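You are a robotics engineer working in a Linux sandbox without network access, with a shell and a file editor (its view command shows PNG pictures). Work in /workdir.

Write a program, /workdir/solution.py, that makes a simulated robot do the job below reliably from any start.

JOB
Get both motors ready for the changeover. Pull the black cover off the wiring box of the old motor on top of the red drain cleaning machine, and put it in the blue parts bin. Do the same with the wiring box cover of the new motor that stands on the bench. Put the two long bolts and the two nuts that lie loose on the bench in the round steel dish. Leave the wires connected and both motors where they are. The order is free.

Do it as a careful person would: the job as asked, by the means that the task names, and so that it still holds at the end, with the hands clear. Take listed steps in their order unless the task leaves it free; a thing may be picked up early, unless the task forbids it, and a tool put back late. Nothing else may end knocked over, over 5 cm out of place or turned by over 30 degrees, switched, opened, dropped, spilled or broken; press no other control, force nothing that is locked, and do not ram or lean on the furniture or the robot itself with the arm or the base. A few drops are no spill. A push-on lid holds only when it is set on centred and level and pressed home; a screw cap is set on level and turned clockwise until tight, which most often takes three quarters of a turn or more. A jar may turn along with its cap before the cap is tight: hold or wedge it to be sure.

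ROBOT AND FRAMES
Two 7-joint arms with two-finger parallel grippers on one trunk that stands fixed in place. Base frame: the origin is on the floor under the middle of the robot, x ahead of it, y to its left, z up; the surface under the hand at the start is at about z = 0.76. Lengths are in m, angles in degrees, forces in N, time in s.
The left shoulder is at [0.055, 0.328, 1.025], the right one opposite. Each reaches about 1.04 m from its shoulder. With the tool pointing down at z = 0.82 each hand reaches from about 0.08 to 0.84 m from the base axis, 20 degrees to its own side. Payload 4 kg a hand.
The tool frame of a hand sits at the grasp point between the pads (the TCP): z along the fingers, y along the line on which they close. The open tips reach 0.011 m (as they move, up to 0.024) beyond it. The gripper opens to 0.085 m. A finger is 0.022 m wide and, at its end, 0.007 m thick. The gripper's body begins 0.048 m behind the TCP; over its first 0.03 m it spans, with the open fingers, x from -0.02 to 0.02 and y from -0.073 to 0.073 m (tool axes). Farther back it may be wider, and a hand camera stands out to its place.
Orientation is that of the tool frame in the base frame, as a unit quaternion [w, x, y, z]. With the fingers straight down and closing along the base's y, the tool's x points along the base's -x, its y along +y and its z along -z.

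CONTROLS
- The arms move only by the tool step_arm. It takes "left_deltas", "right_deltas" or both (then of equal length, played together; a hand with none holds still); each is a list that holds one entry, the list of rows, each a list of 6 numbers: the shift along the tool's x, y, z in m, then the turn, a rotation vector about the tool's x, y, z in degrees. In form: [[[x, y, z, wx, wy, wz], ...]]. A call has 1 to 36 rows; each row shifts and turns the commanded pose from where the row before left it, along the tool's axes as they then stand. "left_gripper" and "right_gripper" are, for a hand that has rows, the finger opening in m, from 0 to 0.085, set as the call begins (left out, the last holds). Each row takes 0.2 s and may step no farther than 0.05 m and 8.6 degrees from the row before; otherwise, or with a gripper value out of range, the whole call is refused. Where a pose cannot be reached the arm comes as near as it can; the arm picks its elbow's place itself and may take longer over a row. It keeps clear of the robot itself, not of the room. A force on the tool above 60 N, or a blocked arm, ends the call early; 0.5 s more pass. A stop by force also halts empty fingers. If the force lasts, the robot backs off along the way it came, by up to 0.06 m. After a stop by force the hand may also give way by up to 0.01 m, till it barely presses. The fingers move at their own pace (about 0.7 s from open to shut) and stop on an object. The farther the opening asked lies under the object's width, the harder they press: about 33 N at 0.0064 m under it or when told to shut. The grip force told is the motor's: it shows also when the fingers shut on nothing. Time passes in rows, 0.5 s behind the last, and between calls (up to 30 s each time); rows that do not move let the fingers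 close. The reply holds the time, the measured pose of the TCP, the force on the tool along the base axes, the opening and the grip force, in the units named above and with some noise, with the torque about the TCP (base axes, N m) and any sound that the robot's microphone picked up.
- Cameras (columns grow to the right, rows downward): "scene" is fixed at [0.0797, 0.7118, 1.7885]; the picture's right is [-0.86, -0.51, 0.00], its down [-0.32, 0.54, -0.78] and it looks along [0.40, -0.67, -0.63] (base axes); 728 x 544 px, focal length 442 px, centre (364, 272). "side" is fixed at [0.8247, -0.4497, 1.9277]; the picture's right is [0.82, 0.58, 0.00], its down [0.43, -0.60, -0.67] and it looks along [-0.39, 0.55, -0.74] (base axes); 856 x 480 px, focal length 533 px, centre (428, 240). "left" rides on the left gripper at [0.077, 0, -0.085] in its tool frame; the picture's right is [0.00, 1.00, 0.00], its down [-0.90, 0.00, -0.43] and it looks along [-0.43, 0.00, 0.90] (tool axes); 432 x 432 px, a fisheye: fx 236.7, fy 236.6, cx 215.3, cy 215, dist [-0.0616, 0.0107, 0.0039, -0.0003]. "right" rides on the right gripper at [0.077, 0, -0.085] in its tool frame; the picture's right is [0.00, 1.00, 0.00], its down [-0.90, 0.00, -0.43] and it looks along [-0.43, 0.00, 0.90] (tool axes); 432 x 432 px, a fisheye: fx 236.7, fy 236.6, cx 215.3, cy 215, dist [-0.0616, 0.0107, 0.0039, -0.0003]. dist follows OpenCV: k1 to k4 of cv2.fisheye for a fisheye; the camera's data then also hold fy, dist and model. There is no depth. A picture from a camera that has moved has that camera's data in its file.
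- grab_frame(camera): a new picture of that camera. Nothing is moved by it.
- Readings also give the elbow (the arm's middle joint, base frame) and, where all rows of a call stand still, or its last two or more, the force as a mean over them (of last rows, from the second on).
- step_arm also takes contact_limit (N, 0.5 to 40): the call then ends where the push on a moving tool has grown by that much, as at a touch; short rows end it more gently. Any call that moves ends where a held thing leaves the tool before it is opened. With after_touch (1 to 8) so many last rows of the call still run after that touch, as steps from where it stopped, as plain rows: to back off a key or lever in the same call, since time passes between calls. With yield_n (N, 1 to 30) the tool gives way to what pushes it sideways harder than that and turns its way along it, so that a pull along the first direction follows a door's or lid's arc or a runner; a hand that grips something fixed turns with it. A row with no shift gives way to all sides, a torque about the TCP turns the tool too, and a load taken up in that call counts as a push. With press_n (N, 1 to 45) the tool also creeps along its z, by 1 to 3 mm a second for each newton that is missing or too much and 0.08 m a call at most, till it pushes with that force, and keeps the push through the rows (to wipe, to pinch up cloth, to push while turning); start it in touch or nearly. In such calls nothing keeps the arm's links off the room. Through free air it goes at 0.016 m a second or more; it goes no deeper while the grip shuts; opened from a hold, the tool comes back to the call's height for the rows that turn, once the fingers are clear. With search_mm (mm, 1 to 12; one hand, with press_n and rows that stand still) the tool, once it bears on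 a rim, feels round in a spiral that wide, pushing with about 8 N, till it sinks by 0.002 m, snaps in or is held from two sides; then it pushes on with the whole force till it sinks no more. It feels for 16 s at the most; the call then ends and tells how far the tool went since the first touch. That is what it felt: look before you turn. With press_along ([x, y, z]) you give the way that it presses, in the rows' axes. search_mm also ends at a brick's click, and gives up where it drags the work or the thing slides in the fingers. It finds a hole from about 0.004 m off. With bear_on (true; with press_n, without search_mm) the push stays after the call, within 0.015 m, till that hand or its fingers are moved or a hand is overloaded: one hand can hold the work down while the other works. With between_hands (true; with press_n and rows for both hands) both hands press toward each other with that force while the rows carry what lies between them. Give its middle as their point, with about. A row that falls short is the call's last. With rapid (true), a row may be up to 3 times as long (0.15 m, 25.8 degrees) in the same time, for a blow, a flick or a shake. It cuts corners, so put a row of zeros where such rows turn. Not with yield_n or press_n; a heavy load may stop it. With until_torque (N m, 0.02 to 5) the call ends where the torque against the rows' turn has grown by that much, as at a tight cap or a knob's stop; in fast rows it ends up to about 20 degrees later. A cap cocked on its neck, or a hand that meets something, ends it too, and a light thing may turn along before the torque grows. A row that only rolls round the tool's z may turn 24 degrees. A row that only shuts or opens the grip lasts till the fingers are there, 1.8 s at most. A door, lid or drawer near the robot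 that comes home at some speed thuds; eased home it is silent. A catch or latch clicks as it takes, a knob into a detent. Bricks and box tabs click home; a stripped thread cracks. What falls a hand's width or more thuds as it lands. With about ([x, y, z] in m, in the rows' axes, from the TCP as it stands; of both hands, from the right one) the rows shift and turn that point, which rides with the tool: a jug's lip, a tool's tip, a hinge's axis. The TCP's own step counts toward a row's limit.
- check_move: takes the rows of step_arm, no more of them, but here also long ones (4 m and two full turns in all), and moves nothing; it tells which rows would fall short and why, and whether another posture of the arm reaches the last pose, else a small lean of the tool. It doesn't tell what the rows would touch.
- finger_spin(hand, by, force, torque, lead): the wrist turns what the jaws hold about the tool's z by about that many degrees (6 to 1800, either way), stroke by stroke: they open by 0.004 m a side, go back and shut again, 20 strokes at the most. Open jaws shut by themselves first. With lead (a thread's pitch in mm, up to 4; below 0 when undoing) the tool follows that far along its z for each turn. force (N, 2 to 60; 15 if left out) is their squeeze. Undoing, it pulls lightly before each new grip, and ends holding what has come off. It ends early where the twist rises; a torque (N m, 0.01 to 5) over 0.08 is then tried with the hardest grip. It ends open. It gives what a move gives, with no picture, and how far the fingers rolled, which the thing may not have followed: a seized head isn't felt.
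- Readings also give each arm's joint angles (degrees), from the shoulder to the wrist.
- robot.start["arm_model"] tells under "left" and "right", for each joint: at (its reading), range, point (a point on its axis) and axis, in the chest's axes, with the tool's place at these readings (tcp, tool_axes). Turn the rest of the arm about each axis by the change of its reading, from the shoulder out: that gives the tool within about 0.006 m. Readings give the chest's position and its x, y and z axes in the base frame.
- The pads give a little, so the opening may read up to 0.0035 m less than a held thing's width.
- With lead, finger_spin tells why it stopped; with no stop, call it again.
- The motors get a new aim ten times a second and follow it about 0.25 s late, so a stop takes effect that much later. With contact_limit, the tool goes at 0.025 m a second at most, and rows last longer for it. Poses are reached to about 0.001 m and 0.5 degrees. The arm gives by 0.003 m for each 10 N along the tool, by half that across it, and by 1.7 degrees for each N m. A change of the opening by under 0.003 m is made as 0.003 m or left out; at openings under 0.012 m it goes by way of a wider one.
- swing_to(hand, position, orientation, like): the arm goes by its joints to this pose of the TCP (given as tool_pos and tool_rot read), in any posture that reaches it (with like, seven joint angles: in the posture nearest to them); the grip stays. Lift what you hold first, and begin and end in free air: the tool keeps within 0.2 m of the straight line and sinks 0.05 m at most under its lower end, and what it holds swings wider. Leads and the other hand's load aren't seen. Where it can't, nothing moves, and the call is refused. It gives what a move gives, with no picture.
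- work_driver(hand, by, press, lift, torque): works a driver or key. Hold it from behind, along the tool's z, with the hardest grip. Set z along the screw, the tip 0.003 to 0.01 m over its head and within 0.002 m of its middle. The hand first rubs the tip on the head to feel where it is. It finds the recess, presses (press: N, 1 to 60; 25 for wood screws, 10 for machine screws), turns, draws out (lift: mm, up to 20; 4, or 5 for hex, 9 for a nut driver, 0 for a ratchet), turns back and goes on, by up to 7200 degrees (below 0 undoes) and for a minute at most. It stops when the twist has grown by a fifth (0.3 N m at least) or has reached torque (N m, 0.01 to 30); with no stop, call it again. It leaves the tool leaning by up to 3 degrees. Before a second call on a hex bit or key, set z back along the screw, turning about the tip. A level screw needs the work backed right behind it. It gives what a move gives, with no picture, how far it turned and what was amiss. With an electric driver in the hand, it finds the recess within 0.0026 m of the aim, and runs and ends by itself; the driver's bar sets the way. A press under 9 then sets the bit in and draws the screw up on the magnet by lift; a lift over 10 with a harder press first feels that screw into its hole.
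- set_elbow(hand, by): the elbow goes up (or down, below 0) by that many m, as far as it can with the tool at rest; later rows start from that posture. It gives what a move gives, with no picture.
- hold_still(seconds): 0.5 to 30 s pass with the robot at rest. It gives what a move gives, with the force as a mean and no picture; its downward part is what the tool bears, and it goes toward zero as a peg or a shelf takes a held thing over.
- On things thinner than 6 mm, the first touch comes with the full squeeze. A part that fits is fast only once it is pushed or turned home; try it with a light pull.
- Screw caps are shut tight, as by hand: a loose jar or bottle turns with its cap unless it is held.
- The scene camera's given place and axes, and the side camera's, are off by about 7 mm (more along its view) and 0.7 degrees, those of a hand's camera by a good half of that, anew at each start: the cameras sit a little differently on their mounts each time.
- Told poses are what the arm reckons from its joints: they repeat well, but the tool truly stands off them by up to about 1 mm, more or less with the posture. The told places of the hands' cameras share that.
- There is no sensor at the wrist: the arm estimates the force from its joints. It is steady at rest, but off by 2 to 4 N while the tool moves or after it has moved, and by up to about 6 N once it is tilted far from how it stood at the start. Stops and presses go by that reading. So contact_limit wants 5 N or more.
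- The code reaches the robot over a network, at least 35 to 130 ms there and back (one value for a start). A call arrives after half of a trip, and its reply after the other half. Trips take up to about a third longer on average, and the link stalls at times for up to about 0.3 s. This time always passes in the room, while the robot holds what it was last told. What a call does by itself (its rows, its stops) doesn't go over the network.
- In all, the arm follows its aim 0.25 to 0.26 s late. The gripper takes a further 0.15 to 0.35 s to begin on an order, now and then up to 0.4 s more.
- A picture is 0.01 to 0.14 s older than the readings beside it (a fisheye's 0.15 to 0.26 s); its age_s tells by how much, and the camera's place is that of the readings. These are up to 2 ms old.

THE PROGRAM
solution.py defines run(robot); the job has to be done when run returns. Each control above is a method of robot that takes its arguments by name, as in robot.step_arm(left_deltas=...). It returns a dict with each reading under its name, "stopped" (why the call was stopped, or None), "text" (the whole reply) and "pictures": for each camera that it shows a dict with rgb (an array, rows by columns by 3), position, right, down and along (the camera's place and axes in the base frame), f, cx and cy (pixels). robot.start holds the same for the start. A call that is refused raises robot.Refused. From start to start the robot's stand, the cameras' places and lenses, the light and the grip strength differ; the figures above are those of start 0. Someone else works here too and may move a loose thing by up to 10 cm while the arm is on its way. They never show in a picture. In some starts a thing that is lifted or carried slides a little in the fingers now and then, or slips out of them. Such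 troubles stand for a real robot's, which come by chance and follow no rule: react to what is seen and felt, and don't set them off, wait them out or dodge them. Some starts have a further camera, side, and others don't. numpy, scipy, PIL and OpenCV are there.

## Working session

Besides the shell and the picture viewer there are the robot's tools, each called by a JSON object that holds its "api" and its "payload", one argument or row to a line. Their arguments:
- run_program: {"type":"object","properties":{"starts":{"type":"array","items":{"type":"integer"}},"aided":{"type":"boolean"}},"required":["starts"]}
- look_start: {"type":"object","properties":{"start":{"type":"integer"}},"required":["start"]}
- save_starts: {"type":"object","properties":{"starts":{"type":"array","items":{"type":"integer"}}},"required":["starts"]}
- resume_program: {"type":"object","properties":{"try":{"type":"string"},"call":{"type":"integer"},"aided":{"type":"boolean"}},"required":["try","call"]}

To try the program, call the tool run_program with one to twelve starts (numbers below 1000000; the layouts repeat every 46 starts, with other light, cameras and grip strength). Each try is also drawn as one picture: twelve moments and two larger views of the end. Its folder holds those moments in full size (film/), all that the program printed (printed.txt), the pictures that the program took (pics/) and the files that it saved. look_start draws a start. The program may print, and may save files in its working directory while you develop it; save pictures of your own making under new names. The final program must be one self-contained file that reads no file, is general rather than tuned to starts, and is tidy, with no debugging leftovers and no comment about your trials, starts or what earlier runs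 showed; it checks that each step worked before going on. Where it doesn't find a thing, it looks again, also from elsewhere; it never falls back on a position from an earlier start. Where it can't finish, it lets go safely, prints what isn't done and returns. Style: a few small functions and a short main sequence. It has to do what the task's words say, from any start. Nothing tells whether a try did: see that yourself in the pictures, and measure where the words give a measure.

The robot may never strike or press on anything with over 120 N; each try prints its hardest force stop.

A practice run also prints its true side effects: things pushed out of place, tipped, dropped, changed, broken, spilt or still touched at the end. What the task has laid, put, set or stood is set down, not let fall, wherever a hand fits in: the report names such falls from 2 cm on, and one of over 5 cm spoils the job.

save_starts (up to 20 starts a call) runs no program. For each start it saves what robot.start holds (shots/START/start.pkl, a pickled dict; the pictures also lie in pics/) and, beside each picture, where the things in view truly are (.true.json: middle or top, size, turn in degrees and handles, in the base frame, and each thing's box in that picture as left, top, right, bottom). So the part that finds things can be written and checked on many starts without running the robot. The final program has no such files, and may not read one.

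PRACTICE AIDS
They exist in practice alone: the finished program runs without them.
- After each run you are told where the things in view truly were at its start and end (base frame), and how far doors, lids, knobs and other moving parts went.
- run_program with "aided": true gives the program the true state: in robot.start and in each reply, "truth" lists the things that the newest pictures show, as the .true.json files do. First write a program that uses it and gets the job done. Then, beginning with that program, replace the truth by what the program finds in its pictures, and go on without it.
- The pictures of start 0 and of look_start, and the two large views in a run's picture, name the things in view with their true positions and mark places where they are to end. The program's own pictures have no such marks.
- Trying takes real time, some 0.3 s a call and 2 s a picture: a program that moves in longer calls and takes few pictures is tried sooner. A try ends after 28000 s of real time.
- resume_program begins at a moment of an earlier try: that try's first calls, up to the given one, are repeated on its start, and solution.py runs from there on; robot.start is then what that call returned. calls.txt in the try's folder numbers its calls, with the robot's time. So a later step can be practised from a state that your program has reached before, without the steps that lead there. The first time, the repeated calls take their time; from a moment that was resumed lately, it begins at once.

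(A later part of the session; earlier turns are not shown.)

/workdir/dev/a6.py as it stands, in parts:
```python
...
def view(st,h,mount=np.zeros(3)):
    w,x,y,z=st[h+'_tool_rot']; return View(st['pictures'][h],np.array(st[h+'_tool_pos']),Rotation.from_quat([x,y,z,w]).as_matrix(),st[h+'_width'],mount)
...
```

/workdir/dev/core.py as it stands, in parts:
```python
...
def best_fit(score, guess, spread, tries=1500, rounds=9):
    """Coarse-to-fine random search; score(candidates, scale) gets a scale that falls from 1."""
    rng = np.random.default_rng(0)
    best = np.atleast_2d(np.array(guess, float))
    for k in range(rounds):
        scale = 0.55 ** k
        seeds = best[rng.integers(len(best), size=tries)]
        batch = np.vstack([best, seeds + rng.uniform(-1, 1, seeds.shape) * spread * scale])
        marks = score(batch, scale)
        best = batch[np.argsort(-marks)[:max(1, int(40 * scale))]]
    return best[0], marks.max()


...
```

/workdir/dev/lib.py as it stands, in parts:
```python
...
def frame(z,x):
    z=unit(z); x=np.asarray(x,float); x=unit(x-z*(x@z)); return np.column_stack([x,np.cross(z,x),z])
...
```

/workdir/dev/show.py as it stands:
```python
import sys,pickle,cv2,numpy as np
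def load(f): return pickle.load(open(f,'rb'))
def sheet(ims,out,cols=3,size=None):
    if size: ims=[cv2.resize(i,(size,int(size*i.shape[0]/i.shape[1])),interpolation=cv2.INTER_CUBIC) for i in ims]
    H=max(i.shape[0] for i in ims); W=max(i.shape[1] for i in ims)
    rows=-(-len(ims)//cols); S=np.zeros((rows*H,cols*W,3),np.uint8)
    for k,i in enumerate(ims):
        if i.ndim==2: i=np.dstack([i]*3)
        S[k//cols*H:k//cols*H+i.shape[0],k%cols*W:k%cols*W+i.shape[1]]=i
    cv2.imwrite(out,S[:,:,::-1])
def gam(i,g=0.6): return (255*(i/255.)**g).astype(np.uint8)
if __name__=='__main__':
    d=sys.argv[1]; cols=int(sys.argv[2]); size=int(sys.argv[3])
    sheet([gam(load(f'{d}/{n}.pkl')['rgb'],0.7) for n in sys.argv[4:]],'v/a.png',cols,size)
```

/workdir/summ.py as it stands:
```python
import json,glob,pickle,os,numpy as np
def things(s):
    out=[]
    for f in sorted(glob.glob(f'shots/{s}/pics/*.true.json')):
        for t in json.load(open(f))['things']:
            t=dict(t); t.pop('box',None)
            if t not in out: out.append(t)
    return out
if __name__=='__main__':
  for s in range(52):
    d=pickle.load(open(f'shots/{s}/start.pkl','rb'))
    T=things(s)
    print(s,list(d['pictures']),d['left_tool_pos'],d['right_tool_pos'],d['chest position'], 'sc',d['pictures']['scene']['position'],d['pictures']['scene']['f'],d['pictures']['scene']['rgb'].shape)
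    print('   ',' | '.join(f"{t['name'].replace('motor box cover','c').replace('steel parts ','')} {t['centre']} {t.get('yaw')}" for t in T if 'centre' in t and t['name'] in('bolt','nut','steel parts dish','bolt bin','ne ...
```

View /workdir/v/a.png

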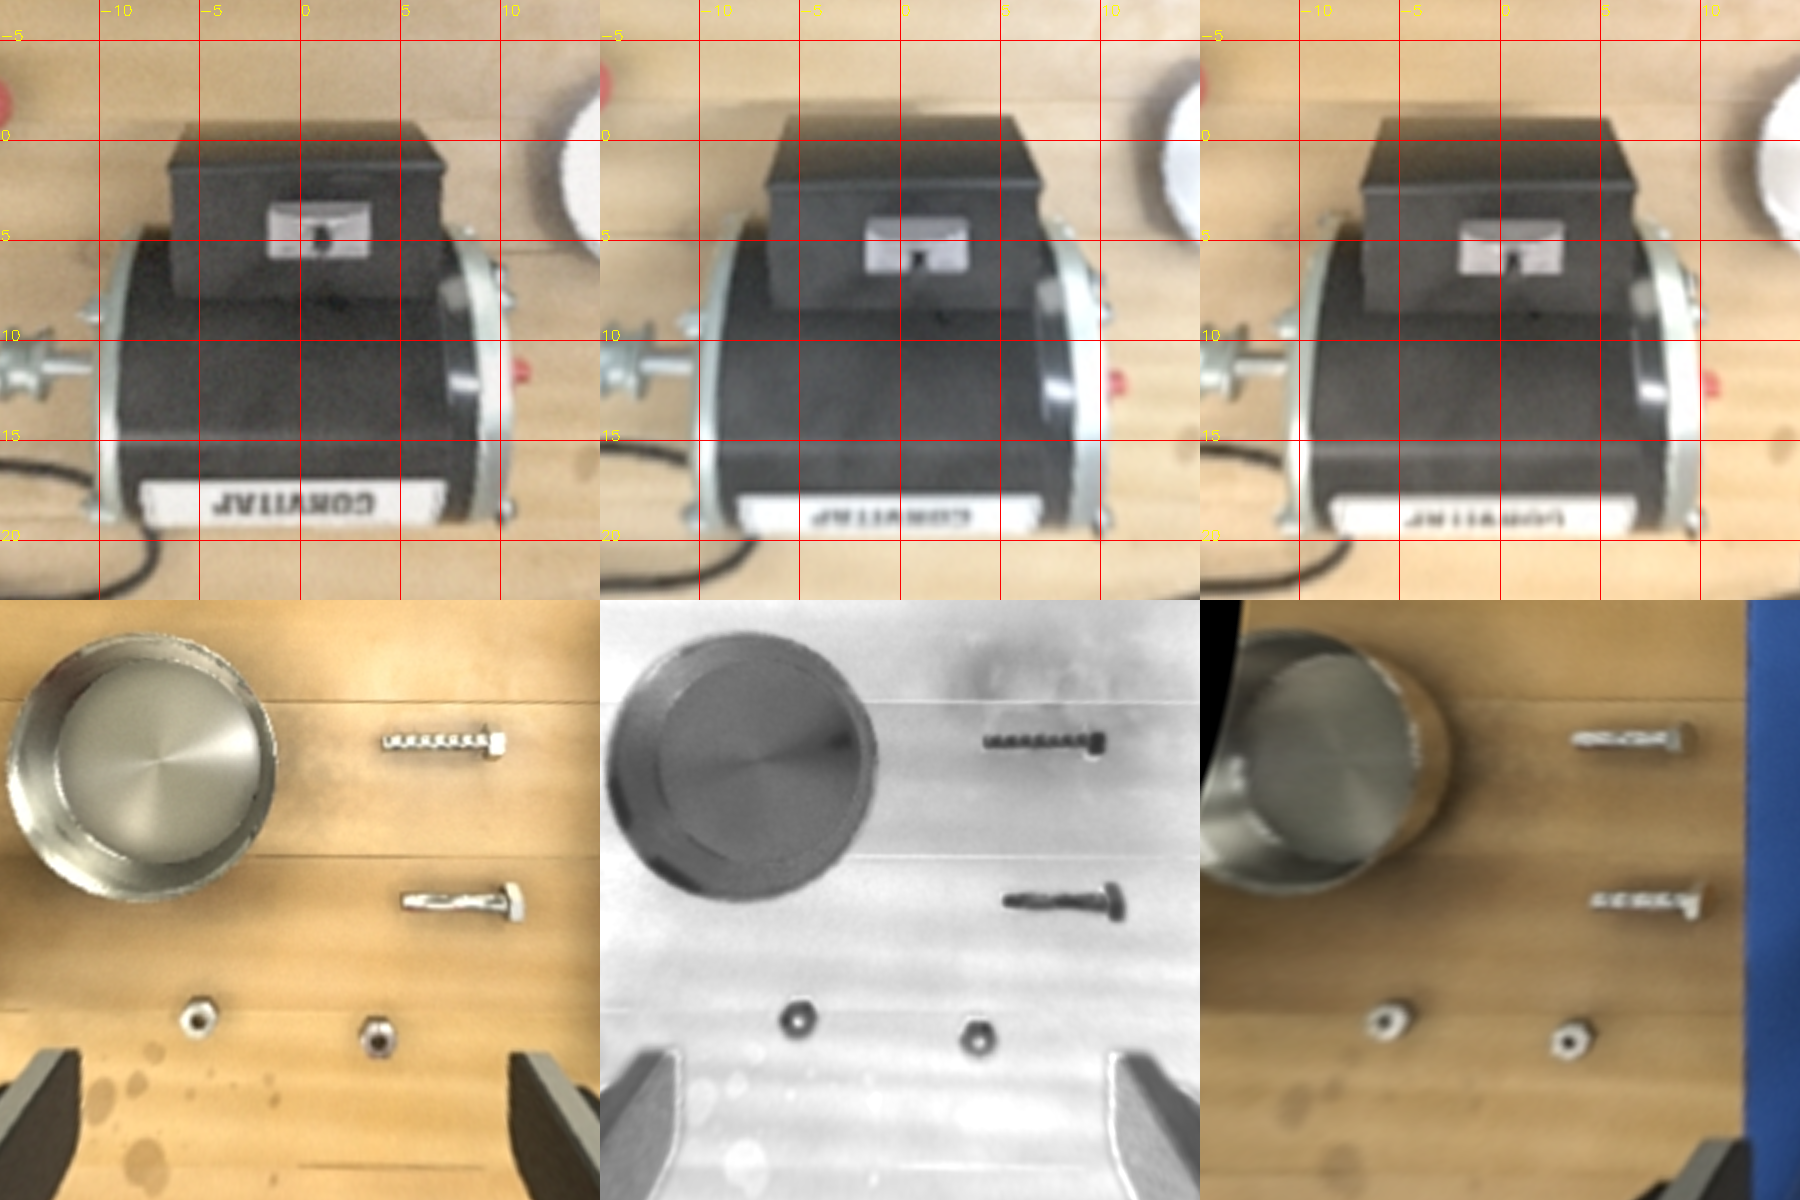

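```bash
cd /workdir; cat > dev/see.py <<'E'
"""Takes both wiring box covers to the parts bin, and the loose bolts and nuts to the dish."""
import itertools
from collections import namedtuple

import cv2
import numpy as np
from scipy import ndimage
from scipy.spatial.transform import Rotation

BENCH = 0.76
X, Y, Z = np.eye(3)
OPEN = 0.085

Pose = namedtuple("Pose", "pos rot")
Thing = namedtuple("Thing", "kind x y yaw")


# ---------------------------------------------------------------- geometry

def unit(v):
    v = np.asarray(v, float)
    return v / (np.linalg.norm(v, axis=-1, keepdims=True) + 1e-12)


def turn(axis, degrees):
    return Rotation.from_rotvec(np.multiply.outer(np.radians(degrees), axis)).as_matrix()


def angle_between(a, b):
    return np.degrees(Rotation.from_matrix(a.T @ b).magnitude())


def carried(pose, points):
    """Points given in the pose's own frame, in the base frame."""
    return pose.pos + np.asarray(points) @ pose.rot.T


def standing(thing):
    return Pose(np.array([thing.x, thing.y, BENCH]), turn(Z, thing.yaw))


def block(low, high, count=2):
    """A grid of points that fills a box."""
    return np.array(list(itertools.product(*np.linspace(low, high, count).T)))


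def outline(*corners, count=8):
    """Points along a polyline, each with the line's direction there."""
    corners = np.array(corners, float)
    share = (np.arange(count)[:, None] + 0.5) / count
    return np.concatenate([np.stack([a + share * (b - a), np.tile(unit(b - a), (count, 1))], 1)
                           for a, b in zip(corners, corners[1:])])


def arc(centre, u, v, degrees):
    return outline(*(centre + np.outer(np.cos(np.radians(degrees)), u) + np.outer(np.sin(np.radians(degrees)), v)),
                   count=1)


def moved(edges, pos, rot):
    """An outline at one pose or at each of many."""
    out = (edges.reshape(-1, 3) @ np.swapaxes(rot, -1, -2)).reshape(rot.shape[:-2] + edges.shape)
    out[..., 0, :] += pos[..., None, :]
    return out


def best_fit(score, guess, spread, tries=1200, rounds=9):
    """Coarse-to-fine random search; score(candidates, scale) gets a scale that falls from 1."""
    rng = np.random.default_rng(0)
    best = np.atleast_2d(np.array(guess, float))
    for scale in 0.55 ** np.arange(rounds):
        seeds = best[rng.integers(len(best), size=tries)]
        batch = np.vstack([best, seeds + rng.uniform(-1, 1, seeds.shape) * spread * scale])
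        marks = score(batch, scale)
        best = batch[np.argsort(-marks)[:max(1, int(40 * scale))]]
    return best[0], marks.max()


# ---------------------------------------------------------------- shapes, each in its own frame

# A cover's x runs along its length, its y across it and its z out of its face, where its origin is.
COVER_HALF = np.array([0.0595, 0.04, 0.0])
COVER_DEPTH = 0.007
COVER_EDGES = outline(*(COVER_HALF * [[1, 1, 0], [1, -1, 0], [-1, -1, 0], [-1, 1, 0], [1, 1, 0]]), count=16)
COVER_LEAN = turn(Y, 12) @ np.column_stack([Y, -Z, -X])
COVER_ON_MOTOR = Pose(np.array([0.0, 0.0, 0.103]), COVER_LEAN)
MOTOR_EDGES = np.concatenate(
    [moved(COVER_EDGES[::2], *COVER_ON_MOTOR)]
    + [outline([0.012, y, 0.141], [0.055, y, 0.132]) for y in (-0.058, 0.058)]
    + [arc([0.115, y, 0.075], 0.073 * X, 0.073 * Z, np.arange(40, 181, 10)) for y in (-0.074, 0.07)])
MOTOR_BLACK = np.concatenate([carried(COVER_ON_MOTOR, block(-0.8 * COVER_HALF, 0.8 * COVER_HALF, 3)),
                              block([0.085, -0.06, 0.145], [0.135, 0.055, 0.145], 3)])

BIN_RIM, BIN_INSIDE, BIN_FLOOR = 0.125, 0.071, 0.004
BIN_EDGES = np.concatenate(
    [outline([-0.114, 0, 0.065], [-0.114, s * 0.07, 0.065], [-0.117, s * 0.07, 0.125], [-0.117, s * 0.075, 0.125],
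             [0, s * 0.075, 0.125], [0.117, s * 0.075, 0.125], [0.117, 0, 0.125]) for s in (-1, 1)]
    + [outline([-0.113, 0, 0], [-0.113, s * 0.072, 0], [0, s * 0.072, 0], [0.113, s * 0.072, 0], [0.113, 0, 0])
       for s in (-1, 1)]
    + [outline([x * 0.113, s * 0.072, 0], [x * 0.117, s * 0.075, 0.125]) for x in (-1, 1) for s in (-1, 1)])
BIN_BLUE = np.concatenate([block([-0.105, y, 0.02], [0.11, y, 0.115], 4)[::2] for y in (-0.07, 0.07)])

DISH_RADIUS, DISH_RIM, DISH_FLOOR = 0.059, 0.034, 0.003
DISH_EDGES = arc([0, 0, DISH_RIM], DISH_RADIUS * X, DISH_RADIUS * Y, np.arange(0, 361, 6))

# Upright boxes that the hand keeps clear of: lowest and highest corner.
BULK = {"bin": ([-0.118, -0.075, 0], [0.118, 0.075, BIN_RIM]),
        "dish": ([-0.055, -0.055, 0], [0.055, 0.055, DISH_RIM]),
        "motor": ([-0.008, -0.093, 0], [0.2, 0.098, 0.158]),
        "bolt": ([-0.029, -0.01, 0], [0.029, 0.01, 0.017]),
        "nut": ([-0.009, -0.009, 0], [0.009, 0.009, 0.008])}


def tip_reach(width):
    """How far the finger tips stand beyond the TCP at an opening."""
    return np.sqrt(0.057 ** 2 - (width / 2 - 0.005) ** 2) - 0.033


def hand_blocks(width):
    """The gripper, wrist and camera as boxes in the tool frame."""
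    half, tip = width / 2, tip_reach(width)
    return [([-0.011, half, tip - 0.038], [0.011, half + 0.011, tip]),
            ([-0.011, -half - 0.011, tip - 0.038], [0.011, -half, tip]),
            ([-0.02, half - 0.004, tip - 0.06], [0.02, half + 0.033, tip - 0.036]),
            ([-0.02, -half - 0.033, tip - 0.06], [0.02, -half + 0.004, tip - 0.036]),
            ([-0.02, -0.074, -0.09], [0.02, 0.074, -0.044]),
            ([-0.038, -0.038, -0.3], [0.038, 0.038, -0.095]),
            ([-0.052, -0.018, -0.115], [-0.03, 0.018, -0.08]),
            ([0.066, -0.016, -0.108], [0.092, 0.016, -0.081]),
            ([0.035, -0.046, -0.168], [0.072, 0.046, -0.138])]


# ---------------------------------------------------------------- seeing

def sample(image, at):
    flat = at.reshape(-1, at.shape[-2], 2).astype(np.float32)
    return cv2.remap(image, flat, None, cv2.INTER_LINEAR).reshape(at.shape[:-1])


def ramp(value, low, high):
    return np.clip((value - low) / (high - low), 0, 1).astype(np.float32)


class View:
    """A hand camera's picture, with what each pixel is like and where it looks."""

    def __init__(self, picture, tool, width, mount, held=None):
        self.cam, self.tool = picture, tool
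        self.axes = np.array([picture["right"], picture["down"], picture["along"]], float)
        self.eye = picture["position"] + tool.rot @ mount
        log = np.log(cv2.GaussianBlur(picture["rgb"].astype(np.float32), (0, 0), 0.6) + 10)
        self.light, self.warm = log.mean(2), log[..., 0] - log[..., 2]
        rows, cols = np.indices(self.light.shape)
        self.free = np.float32(np.hypot(cols - picture["cx"], rows - picture["cy"]) < 235)
        for low, high in hand_blocks(width)[:5]:
            self.hide(carried(tool, block(np.maximum(low, [-1, -1, -0.075]), high, 3)), self.free)
        self.free_of_hand = self.free.copy()
        if held is not None:
            self.hide(carried(tool, carried(held, block(-1.15 * COVER_HALF - 0.008 * Z, 1.15 * COVER_HALF, 4))),
                      self.free)
        self.red = ramp(log[..., 0] - log[..., 1], 0.45, 0.7) * self.free
        self.blue = ramp(-self.warm, 0.1, 0.5) * ramp(log[..., 2] - log[..., 1], 0.1, 0.3) * self.free
        plain = (self.free > 0) & (self.red == 0)
        self.wood_warm = np.percentile(self.warm[plain], 80)
        wood_light = np.median(self.light[plain & (self.warm > 0.8 * self.wood_warm)])
        self.wood = ramp(self.warm / self.wood_warm, 0.4, 0.75) * (1 - self.red) * self.free
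        self.dark = ramp(wood_light - self.light, 0.55, 0.95) * (1 - self.blue) * (1 - self.red) * self.free
        self.metal = (1 - self.wood) * (1 - self.blue) * (1 - self.red) * (1 - self.dark) * self.free

    def hide(self, points, mask):
        hull = cv2.convexHull(np.int32(self.pixels(points).round()))
        cv2.fillConvexPoly(mask, hull, 0)
        cv2.polylines(mask, [hull], True, 0, 5)

    def pixels(self, points):
        x, y, z = np.moveaxis((points - self.eye) @ self.axes.T, -1, 0)
        r = np.hypot(x, y) + 1e-9
        t = np.minimum(np.arctan2(r, z), 1.5)
        k = t * np.polyval([*self.cam["dist"][::-1], 1], t * t) / r
        return np.stack([self.cam["cx"] + self.cam["f"] * k * x, self.cam["cy"] + self.cam["fy"] * k * y], -1)

    def steps(self, image, edges, gap, free=None):
        """The image's step across each edge point, from its left to its right; 0 where hidden."""
        at = self.pixels(edges[..., 0, :])
        across = gap * unit(self.pixels(edges[..., 0, :] + 1e-3 * edges[..., 1, :]) - at)[..., ::-1] * [-1, 1]
        step = sample(image, at + across) - sample(image, at - across)
        return step if free is None else step * sample(free, at + across) * sample(free, at - across)

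    def plan(self, height, cell):
        """A grid of level points below the camera, and where each is in the picture."""
        span = 1.5 * (self.eye[2] - BENCH - height)
        xs, ys = (np.arange(c - span, c + span, cell) for c in self.eye[:2])
        points = np.stack(np.broadcast_arrays(xs[:, None], ys, BENCH + height), -1)
        return points, self.pixels(points)


def camera_offset(view):
    """How far the camera truly sits from its told place, judged by the open finger pads."""
    edges, signs = [], []
    for s in (-1, 1):
        strip = [[0.0097, s * y, z] for y, z in ((0.0505, -0.003), (0.0505, -0.0253), (0.045, -0.0253), (0.045, 0.0097))]
        rim = [[0.0097, s * 0.0505, 0.0097], [0.0097, s * 0.0425, 0.0097], [-0.0097, s * 0.0425, 0.0097],
               [-0.0097, s * 0.0425, -0.008]]
        edges += [outline(*strip), outline(*rim)]
        signs += [s] * 48
    edges = np.concatenate(edges)

    def score(offsets, scale):
        at = moved(edges, view.tool.pos - offsets @ view.tool.rot.T, np.tile(view.tool.rot, (len(offsets), 1, 1)))
        return np.tanh(view.steps(view.light, at, max(1, 4 * scale)) * signs / 0.7).mean(1)

    return best_fit(score, np.zeros(3), 0.01)


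def fit_standing(view, image, edges, inside, guess, spread):
    """Fits x, y and yaw of a shape on the bench to where the image is high; tells how well."""
    soft = {}

    def score(poses, scale):
        gap = max(1.2, 8 * scale)
        blurred = soft.setdefault(gap, cv2.GaussianBlur(image, (0, 0), gap / 2))
        pos, rot = np.c_[poses[:, :2], np.full(len(poses), BENCH)], turn(Z, poses[:, 2])
        within = sample(blurred, view.pixels(pos[:, None] + inside @ rot.transpose(0, 2, 1)))
        return np.abs(view.steps(blurred, moved(edges, pos, rot), gap, view.free)).mean(1) + 0.5 * within.mean(1)

    return best_fit(score, guess, spread, tries=800)


def disc(radius):
    rows, cols = np.indices((2 * radius + 1,) * 2) - radius
    return np.uint8(np.hypot(rows, cols) <= radius)


def patches(view, image, height, radius, least):
    """The middles of the patches of an image that are wide and large enough and lie on wood."""
    points, at = view.plan(height, 0.004)
    mask = cv2.morphologyEx(np.uint8(sample(image, at) > 0.5), cv2.MORPH_OPEN, disc(int(radius / 0.004)))
    count, labels, stats, middles = cv2.connectedComponentsWithStats(mask)
    wood = sample(view.wood, at)
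    found = []
    for i in sorted(range(1, count), key=lambda i: -stats[i, cv2.CC_STAT_AREA]):
        patch = np.uint8(labels == i)
        around = cv2.dilate(patch, disc(8)) > cv2.dilate(patch, disc(2))
        middle = points[int(middles[i, 1]), int(middles[i, 0]), :2]
        if patch.sum() * 0.004 ** 2 > least and wood[around].mean() > 0.2 and middle[0] > 0.2:
            found.append(middle)
    return found[:3]


def best_standing(kind, view, image, edges, inside, guesses, spread, least):
    fits = [fit_standing(view, image, edges, inside, guess, spread) for guess in guesses]
    pose, mark = max(fits, key=lambda fit: fit[1], default=(None, 0))
    note(kind, pose, mark)
    return Thing(kind, *pose) if mark > least else None


def find_bin(view):
    guesses = [[[*middle, yaw] for yaw in range(0, 360, 45)] for middle in patches(view, view.blue, 0.06, 0.012, 0.006)]
    return best_standing("bin", view, view.blue, BIN_EDGES, BIN_BLUE, guesses, [0.05, 0.05, 25], 0.35)


def find_motor(view):
    guesses = [[[*(middle - turn(Z, yaw)[:2, 0] * 0.07), yaw] for yaw in range(0, 360, 45)]
               for middle in patches(view, view.dark, 0.11, 0.012, 0.008)]
    return best_standing("motor", view, view.dark, MOTOR_EDGES, MOTOR_BLACK, guesses, [0.04, 0.04, 25], 0.6)


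def find_dish(view):
    points, at = view.plan(DISH_RIM, 0.004)
    inner, ring = np.pad(disc(13), 7), disc(20) - np.pad(disc(16), 4)
    shiny = sample(view.metal + 0.5 * view.dark, at)
    match = (cv2.filter2D(shiny, -1, inner / inner.sum())
             + cv2.filter2D(sample(view.wood, at), -1, ring / ring.sum()))
    guess = points.reshape(-1, 3)[match.argmax()]

    def score(places, scale):
        at = moved(DISH_EDGES, np.c_[places, np.full(len(places), BENCH)], np.tile(np.eye(3), (len(places), 1, 1)))
        return -np.tanh(view.steps(view.warm, at, max(1.2, 5 * scale), view.free) / (-0.5 * view.wood_warm) * -1).mean(1) * -1

    place, mark = best_fit(score, guess[:2], 0.012, tries=300)
    note("dish", place, (mark, match.max()))
    return Thing("dish", *place, 0.0) if mark > 0.4 and match.max() > 1.2 else None


def find_parts(view, others):
    """The bolts and nuts that lie on the bench; a bolt's yaw points to its head, a nut's to a flat."""
    points, at = view.plan(0.007, 0.001)
    free = view.free.copy()
    for thing in others:
        shape = DISH_EDGES[:, 0] * [[[1.05, 1.05, 1]], [[0.95, 0.95, 0]]] if thing.kind == "dish" else block(*BULK[thing.kind], 3)
        view.hide(carried(standing(thing), shape.reshape(-1, 3)), free)
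    warm = sample(view.warm, at)
    ground = cv2.medianBlur(np.uint8(np.clip(warm, 0, 1.2) * 200), 61) / 200
    pale = ramp(1 - warm / np.maximum(ground, 0.6 * view.wood_warm), 0.2, 0.55)
    pale *= sample((1 - view.blue) * (1 - view.dark) * (1 - view.red), at)
    mask = cv2.morphologyEx(np.uint8(pale > 0.4), cv2.MORPH_CLOSE, disc(2))
    mask = cv2.morphologyEx(np.uint8(ndimage.binary_fill_holes(mask)), cv2.MORPH_OPEN, disc(2))
    labels, _ = ndimage.label(mask)
    wood, free = sample(view.wood, at), sample(free, at)
    found = []
    for i, box in enumerate(ndimage.find_objects(labels), 1):
        box = tuple(slice(max(s.start - 12, 0), s.stop + 12) for s in box)
        blob = np.uint8(labels[box] == i)
        if not 70 < blob.sum() < 900 or free[box][cv2.dilate(blob, disc(2)) > 0].min() < 0.5:
            continue
        around = cv2.dilate(blob, disc(10)) > cv2.dilate(blob, disc(4))
        part = shape_of_part(points[box][blob > 0, :2])
        if part and wood[box][around].mean() > 0.6 and np.percentile(pale[box][blob > 0], 75) > 0.8:
            found.append(part)
    return found


def shape_of_part(xy):
    middle = xy.mean(0)
    axis = np.linalg.eigh(np.cov(xy.T))[1][:, 1]
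    along, across = (xy - middle) @ axis, (xy - middle) @ [-axis[1], axis[0]]
    length = np.ptp(along)
    if 0.048 < length < 0.066 and np.ptp(across) < 0.026:
        end = (along.max() + along.min()) / 2
        head = 1 if np.sum(along > along.max() - 0.01) > np.sum(along < along.min() + 0.01) else -1
        shank = np.abs(along - end) < 0.016
        middle = middle + axis * end + np.array([-axis[1], axis[0]]) * across[shank].mean()
        return Thing("bolt", *middle, np.degrees(np.arctan2(*(head * axis)[::-1])))
    if 0.013 < length < 0.026:
        if np.ptp(across) < 0.65 * length:
            return Thing("nut", *middle, np.degrees(np.arctan2(axis[0], -axis[1])))
        spokes = (xy - middle) @ [1, 1j]
        return Thing("nut", *middle, np.degrees(np.angle(-np.sum(spokes ** 6))) / 6)
    return None
E
cat > dev/ut.py <<'E'
import sys,time,json,glob,pickle; sys.path[:0]=['dev','.']
import numpy as np
from show import *
from summ import things
np.set_printoptions(precision=3,suppress=True,linewidth=170)
NOTES=[]
def use(S):
    S.note=lambda *a: NOTES.append(a)
def startview(S,st,h):
    w,x,y,z=st[h+'_tool_rot']; tool=S.Pose(np.array(st[h+'_tool_pos']),S.Rotation.from_quat([x,y,z,w]).as_matrix())
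    m,sc=S.camera_offset(S.View(st['pictures'][h],tool,0.085,np.zeros(3)))
    return S.View(st['pictures'][h],tool,st[h+'_width'],m)
def truth(s,name): return [np.array(t['centre']) for t in things(s) if t['name']==name and 'centre' in t]
E
cat > dev/a9.py <<'E'
from ut import *
import see as S; use(S)
for s in range(0,52,3):
    st=load(f'shots/{s}/start.pkl'); t=time.time()
    R=startview(S,st,'right'); L=startview(S,st,'left')
    NOTES.clear()
    b=S.find_bin(L); m=S.find_motor(R); d=S.find_dish(R); d2=S.find_dish(L)
    def e(t,name): return None if t is None else np.r_[(np.array(t[1:3])-truth(s,name)[0][:2])*1000,(t.yaw+180)%360-180].round(1)
    print(s,e(b,'bolt bin'),e(m,'new motor box cover'),e(d,'steel parts dish'),e(d2,'steel parts dish'),[np.round(n[2],2) for n in NOTES],end=' ')
    for v in (R,L):
        ps=S.find_parts(v,[x for x in (b,m,d) if x])
        print('|',*[p.kind[0]+str(int(1000*min(np.hypot(*(c[:2]-p[1:3])) for c in truth(s,p.kind)))) for p in ps],end='')
    print(' %.1f'%(time.time()-t))
sheet([np.uint8(255*np.dstack([v.dark+v.red,v.metal,v.blue]).clip(0,1))//2+v.cam['rgb']//3+np.uint8(v.free[...,None]*30) for v in (R,L)],'v/a.png',2)
E
python3 dev/a9.py
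```

```text
0 [ -4.  -19.   -0.6] [ 3.   3.6 -2.8] [ 0.3 -0.5  0. ] [ 1.  -0.1  0. ] [np.float32(0.72), np.float32(0.71), array([0.45, 1.76], dtype=float32), array([0.75, 1.95], dtype=float32)] | n3 n4| n0 n0 1.1
3 [ -2.6 -17.5  -0.2] [ 0.9  0.7 -1.8] [-2.3 -0.8  0. ] [-0.7 -2.6  0. ] [np.float32(0.82), np.float32(0.77), array([0.61, 1.75], dtype=float32), array([0.85, 1.93], dtype=float32)] | n3 n4| n3 n3 0.9
6 [-0.8 -2.8 -0.6] [-0.8 -1.  -1.1] [-2.6  0.7  0. ] [-1.5 -2.9  0. ] [np.float32(0.93), np.float32(0.84), array([0.77, 1.95], dtype=float32), array([0.8 , 1.96], dtype=float32)] | n4 n4| b7 b7 n5 n4 0.9
9 [-0.9 -4.5  0.1] [ 0.4 -2.4 -1.7] [-2.2 -4.2  0. ] [-1.6 -4.9  0. ] [np.float32(0.92), np.float32(0.8), array([0.55, 1.98], dtype=float32), array([0.66, 1.94], dtype=float32)] | n4 n5| b9 b8 n7 n6 1.0
12 [ 3.6 -1.7 -0.1] [-0.6 -4.6 -1.2] [-1.6 -7.4  0. ] [ 0.7 -2.9  0. ] [np.float32(0.79), np.float32(0.86), array([0.69, 1.96], dtype=float32), array([0.76, 1.94], dtype=float32)] | n6 n7| b6 b5 n4 n3 0.9
15 [ -2.9 -16.6  -1.1] [ 3.6  1.7 -2.5] [ 0. -2.  0.] [-0.9  2.8  0. ] [np.float32(0.73), np.float32(0.7), array([0.49, 1.56], dtype=float32), array([0.84, 1.95], dtype=float32)] | n0 n0| n1 n1 0.9
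18 [ -4.5 -14.9   0.3] [-0.  -1.3 -1.8] [-2.7 -3.5  0. ] [-6.2  8.7  0. ] [np.float32(0.84), np.float32(0.78), array([0.64, 1.93], dtype=float32), array([0.77, 1.94], dtype=float32)] | b3 n4 n4| n10 n8 0.9
21 [-0.3 -3.1 -0.5] [-1.2 -2.1 -1.1] [-2.8 -2.1  0. ] [-1.4 -3.   0. ] [np.float32(0.95), np.float32(0.81), array([0.61, 1.97], dtype=float32), array([0.82, 1.95], dtype=float32)] | n4 n4| b7 b7 n6 n5 0.8
24 [-4.2 -0.8  0.4] [ 0.3 -2.3 -1.3] [-2.  -3.7  0. ] [-3.4  4.2  0. ] [np.float32(0.9), np.float32(0.8), array([0.64, 1.97], dtype=float32), array([0.7 , 1.94], dtype=float32)] | n3 n3| b3 n5 n4 0.9
27 [ 2.  -2.4 -0.2] [-2.2 -4.3 -0.6] [-4.5 -5.1  0. ] [ 1.7 -3.3  0. ] [np.float32(0.76), np.float32(0.85), array([0.79, 1.97], dtype=float32), array([0.74, 1.94], dtype=float32)] | n6 n8| b8 b6 n4 n3 0.8
30 [-5.3 -0.9 -0.1] [-0.5 -2.9 -1.8] [-0.8 -5.2  0. ] [-4.4  0.3  0. ] [np.float32(0.9), np.float32(0.8), array([0.65, 1.98], dtype=float32), array([0.85, 1.95], dtype=float32)] | n6 n6| b5 b5 n4 n4 0.9
33 [-4.  -2.4 -0.1] [-2.2 -0.2 -1.5] [-3.8 -0.6  0. ] [-5.6  1.6  0. ] [np.float32(0.86), np.float32(0.82), array([0.7 , 1.94], dtype=float32), array([0.69, 1.96], dtype=float32)] | n4 n4| b5 n5 n5 0.9
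36 [-5.5  0.   0.5] [-1.9 -5.6  0.2] [ 0.3 -3.6  0. ] [-4.   2.5  0. ] [np.float32(0.93), np.float32(0.77), array([0.65, 1.93], dtype=float32), array([0.85, 1.94], dtype=float32)] | n1 n1| b4 b5 n5 n5 0.8
39 [-3.8  0.6 -0.3] [-1.9 -0.7 -1.9] [-2.4 -2.1  0. ] [-6.1  3.9  0. ] [np.float32(0.92), np.float32(0.79), array([0.55, 1.98], dtype=float32), array([0.71, 1.95], dtype=float32)] | n6 n6| b4 b4 n6 n5 0.8
42 [-1.8 -3.5  0.2] [-1.   0.7 -2.2] [-0.9  0.1  0. ] [-1.3 -2.4  0. ] [np.float32(0.93), np.float32(0.82), array([0.63, 1.96], dtype=float32), array([0.75, 1.95], dtype=float32)] | n1 n2| b6 b6 n3 n3 0.9
45 [-1.7 -2.9  0.3] [ 3.1 -2.  -1.3] [ 2.7 -2.2  0. ] [-1.2 -0.2  0. ] [np.float32(0.91), np.float32(0.81), array([0.61, 1.95], dtype=float32), array([0.68, 1.97], dtype=float32)] | n3 n3 n658| b5 b5 n1 n2 0.9
48 [ 1.5 -1.8 -0.6] [-0.3 -2.6 -0.7] [-1.9 -4.2  0. ] [-3.2 -1.1  0. ] [np.float32(0.81), np.float32(0.81), array([0.81, 1.97], dtype=float32), array([0.86, 1.95], dtype=float32)] | n3 n3| b5 b6 n4 n4 0.9
51 [ -1.6 -17.1  -0.9] [ 2.6  2.8 -2.2] [0.8 0.3 0. ] [1.6 4.2 0. ] [np.float32(0.72), np.float32(0.7), array([0.46, 1.62], dtype=float32), array([0.81, 1.95], dtype=float32)] | n1 n3| n3 n2 0.9
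```

```bash
cd /workdir; cat >> dev/ut.py <<'E'
import cv2
def draw(v,pts,im=None,k=2,col=(255,255,0),g=0.7):
    if im is None: im=cv2.resize(gam(v.cam['rgb'],g),None,fx=k,fy=k,interpolation=cv2.INTER_CUBIC)
    for uv in v.pixels(pts.reshape(-1,3))*k+(k-1)/2: cv2.circle(im,tuple(uv.round().astype(int)),1,col,-1)
    return im
def g8(a,k=2): return cv2.resize(np.uint8(np.clip(a,0,1)*255),None,fx=k,fy=k,interpolation=cv2.INTER_NEAREST)
E
cat > dev/a10.py <<'E'
from ut import *
import see as S; use(S)
ims=[]
for s in (0,3):
    st=load(f'shots/{s}/start.pkl'); L=startview(S,st,'left')
    c=truth(s,'bolt bin')[0]
    E=S.carried(S.standing(S.Thing('bin',c[0],c[1],0)),S.BIN_EDGES[:,0])
    ims+=[draw(L,E,k=3)[220:760,100:640],draw(L,E,np.dstack([g8(L.blue,3),g8(L.metal,3),g8(L.dark,3)]),k=3)[220:760,100:640]]
    R=startview(S,st,'right'); c=truth(s,'new motor box cover')[0]
    E=S.carried(S.standing(S.Thing('bin',c[0],c[1],0)),np.r_[S.MOTOR_EDGES[:,0],S.MOTOR_BLACK])
    ims+=[draw(R,E,k=3)[260:800,430:1200]]
sheet(ims,'v/a.png',3)
E
python3 dev/a10.py
```

```text
(no output)
```

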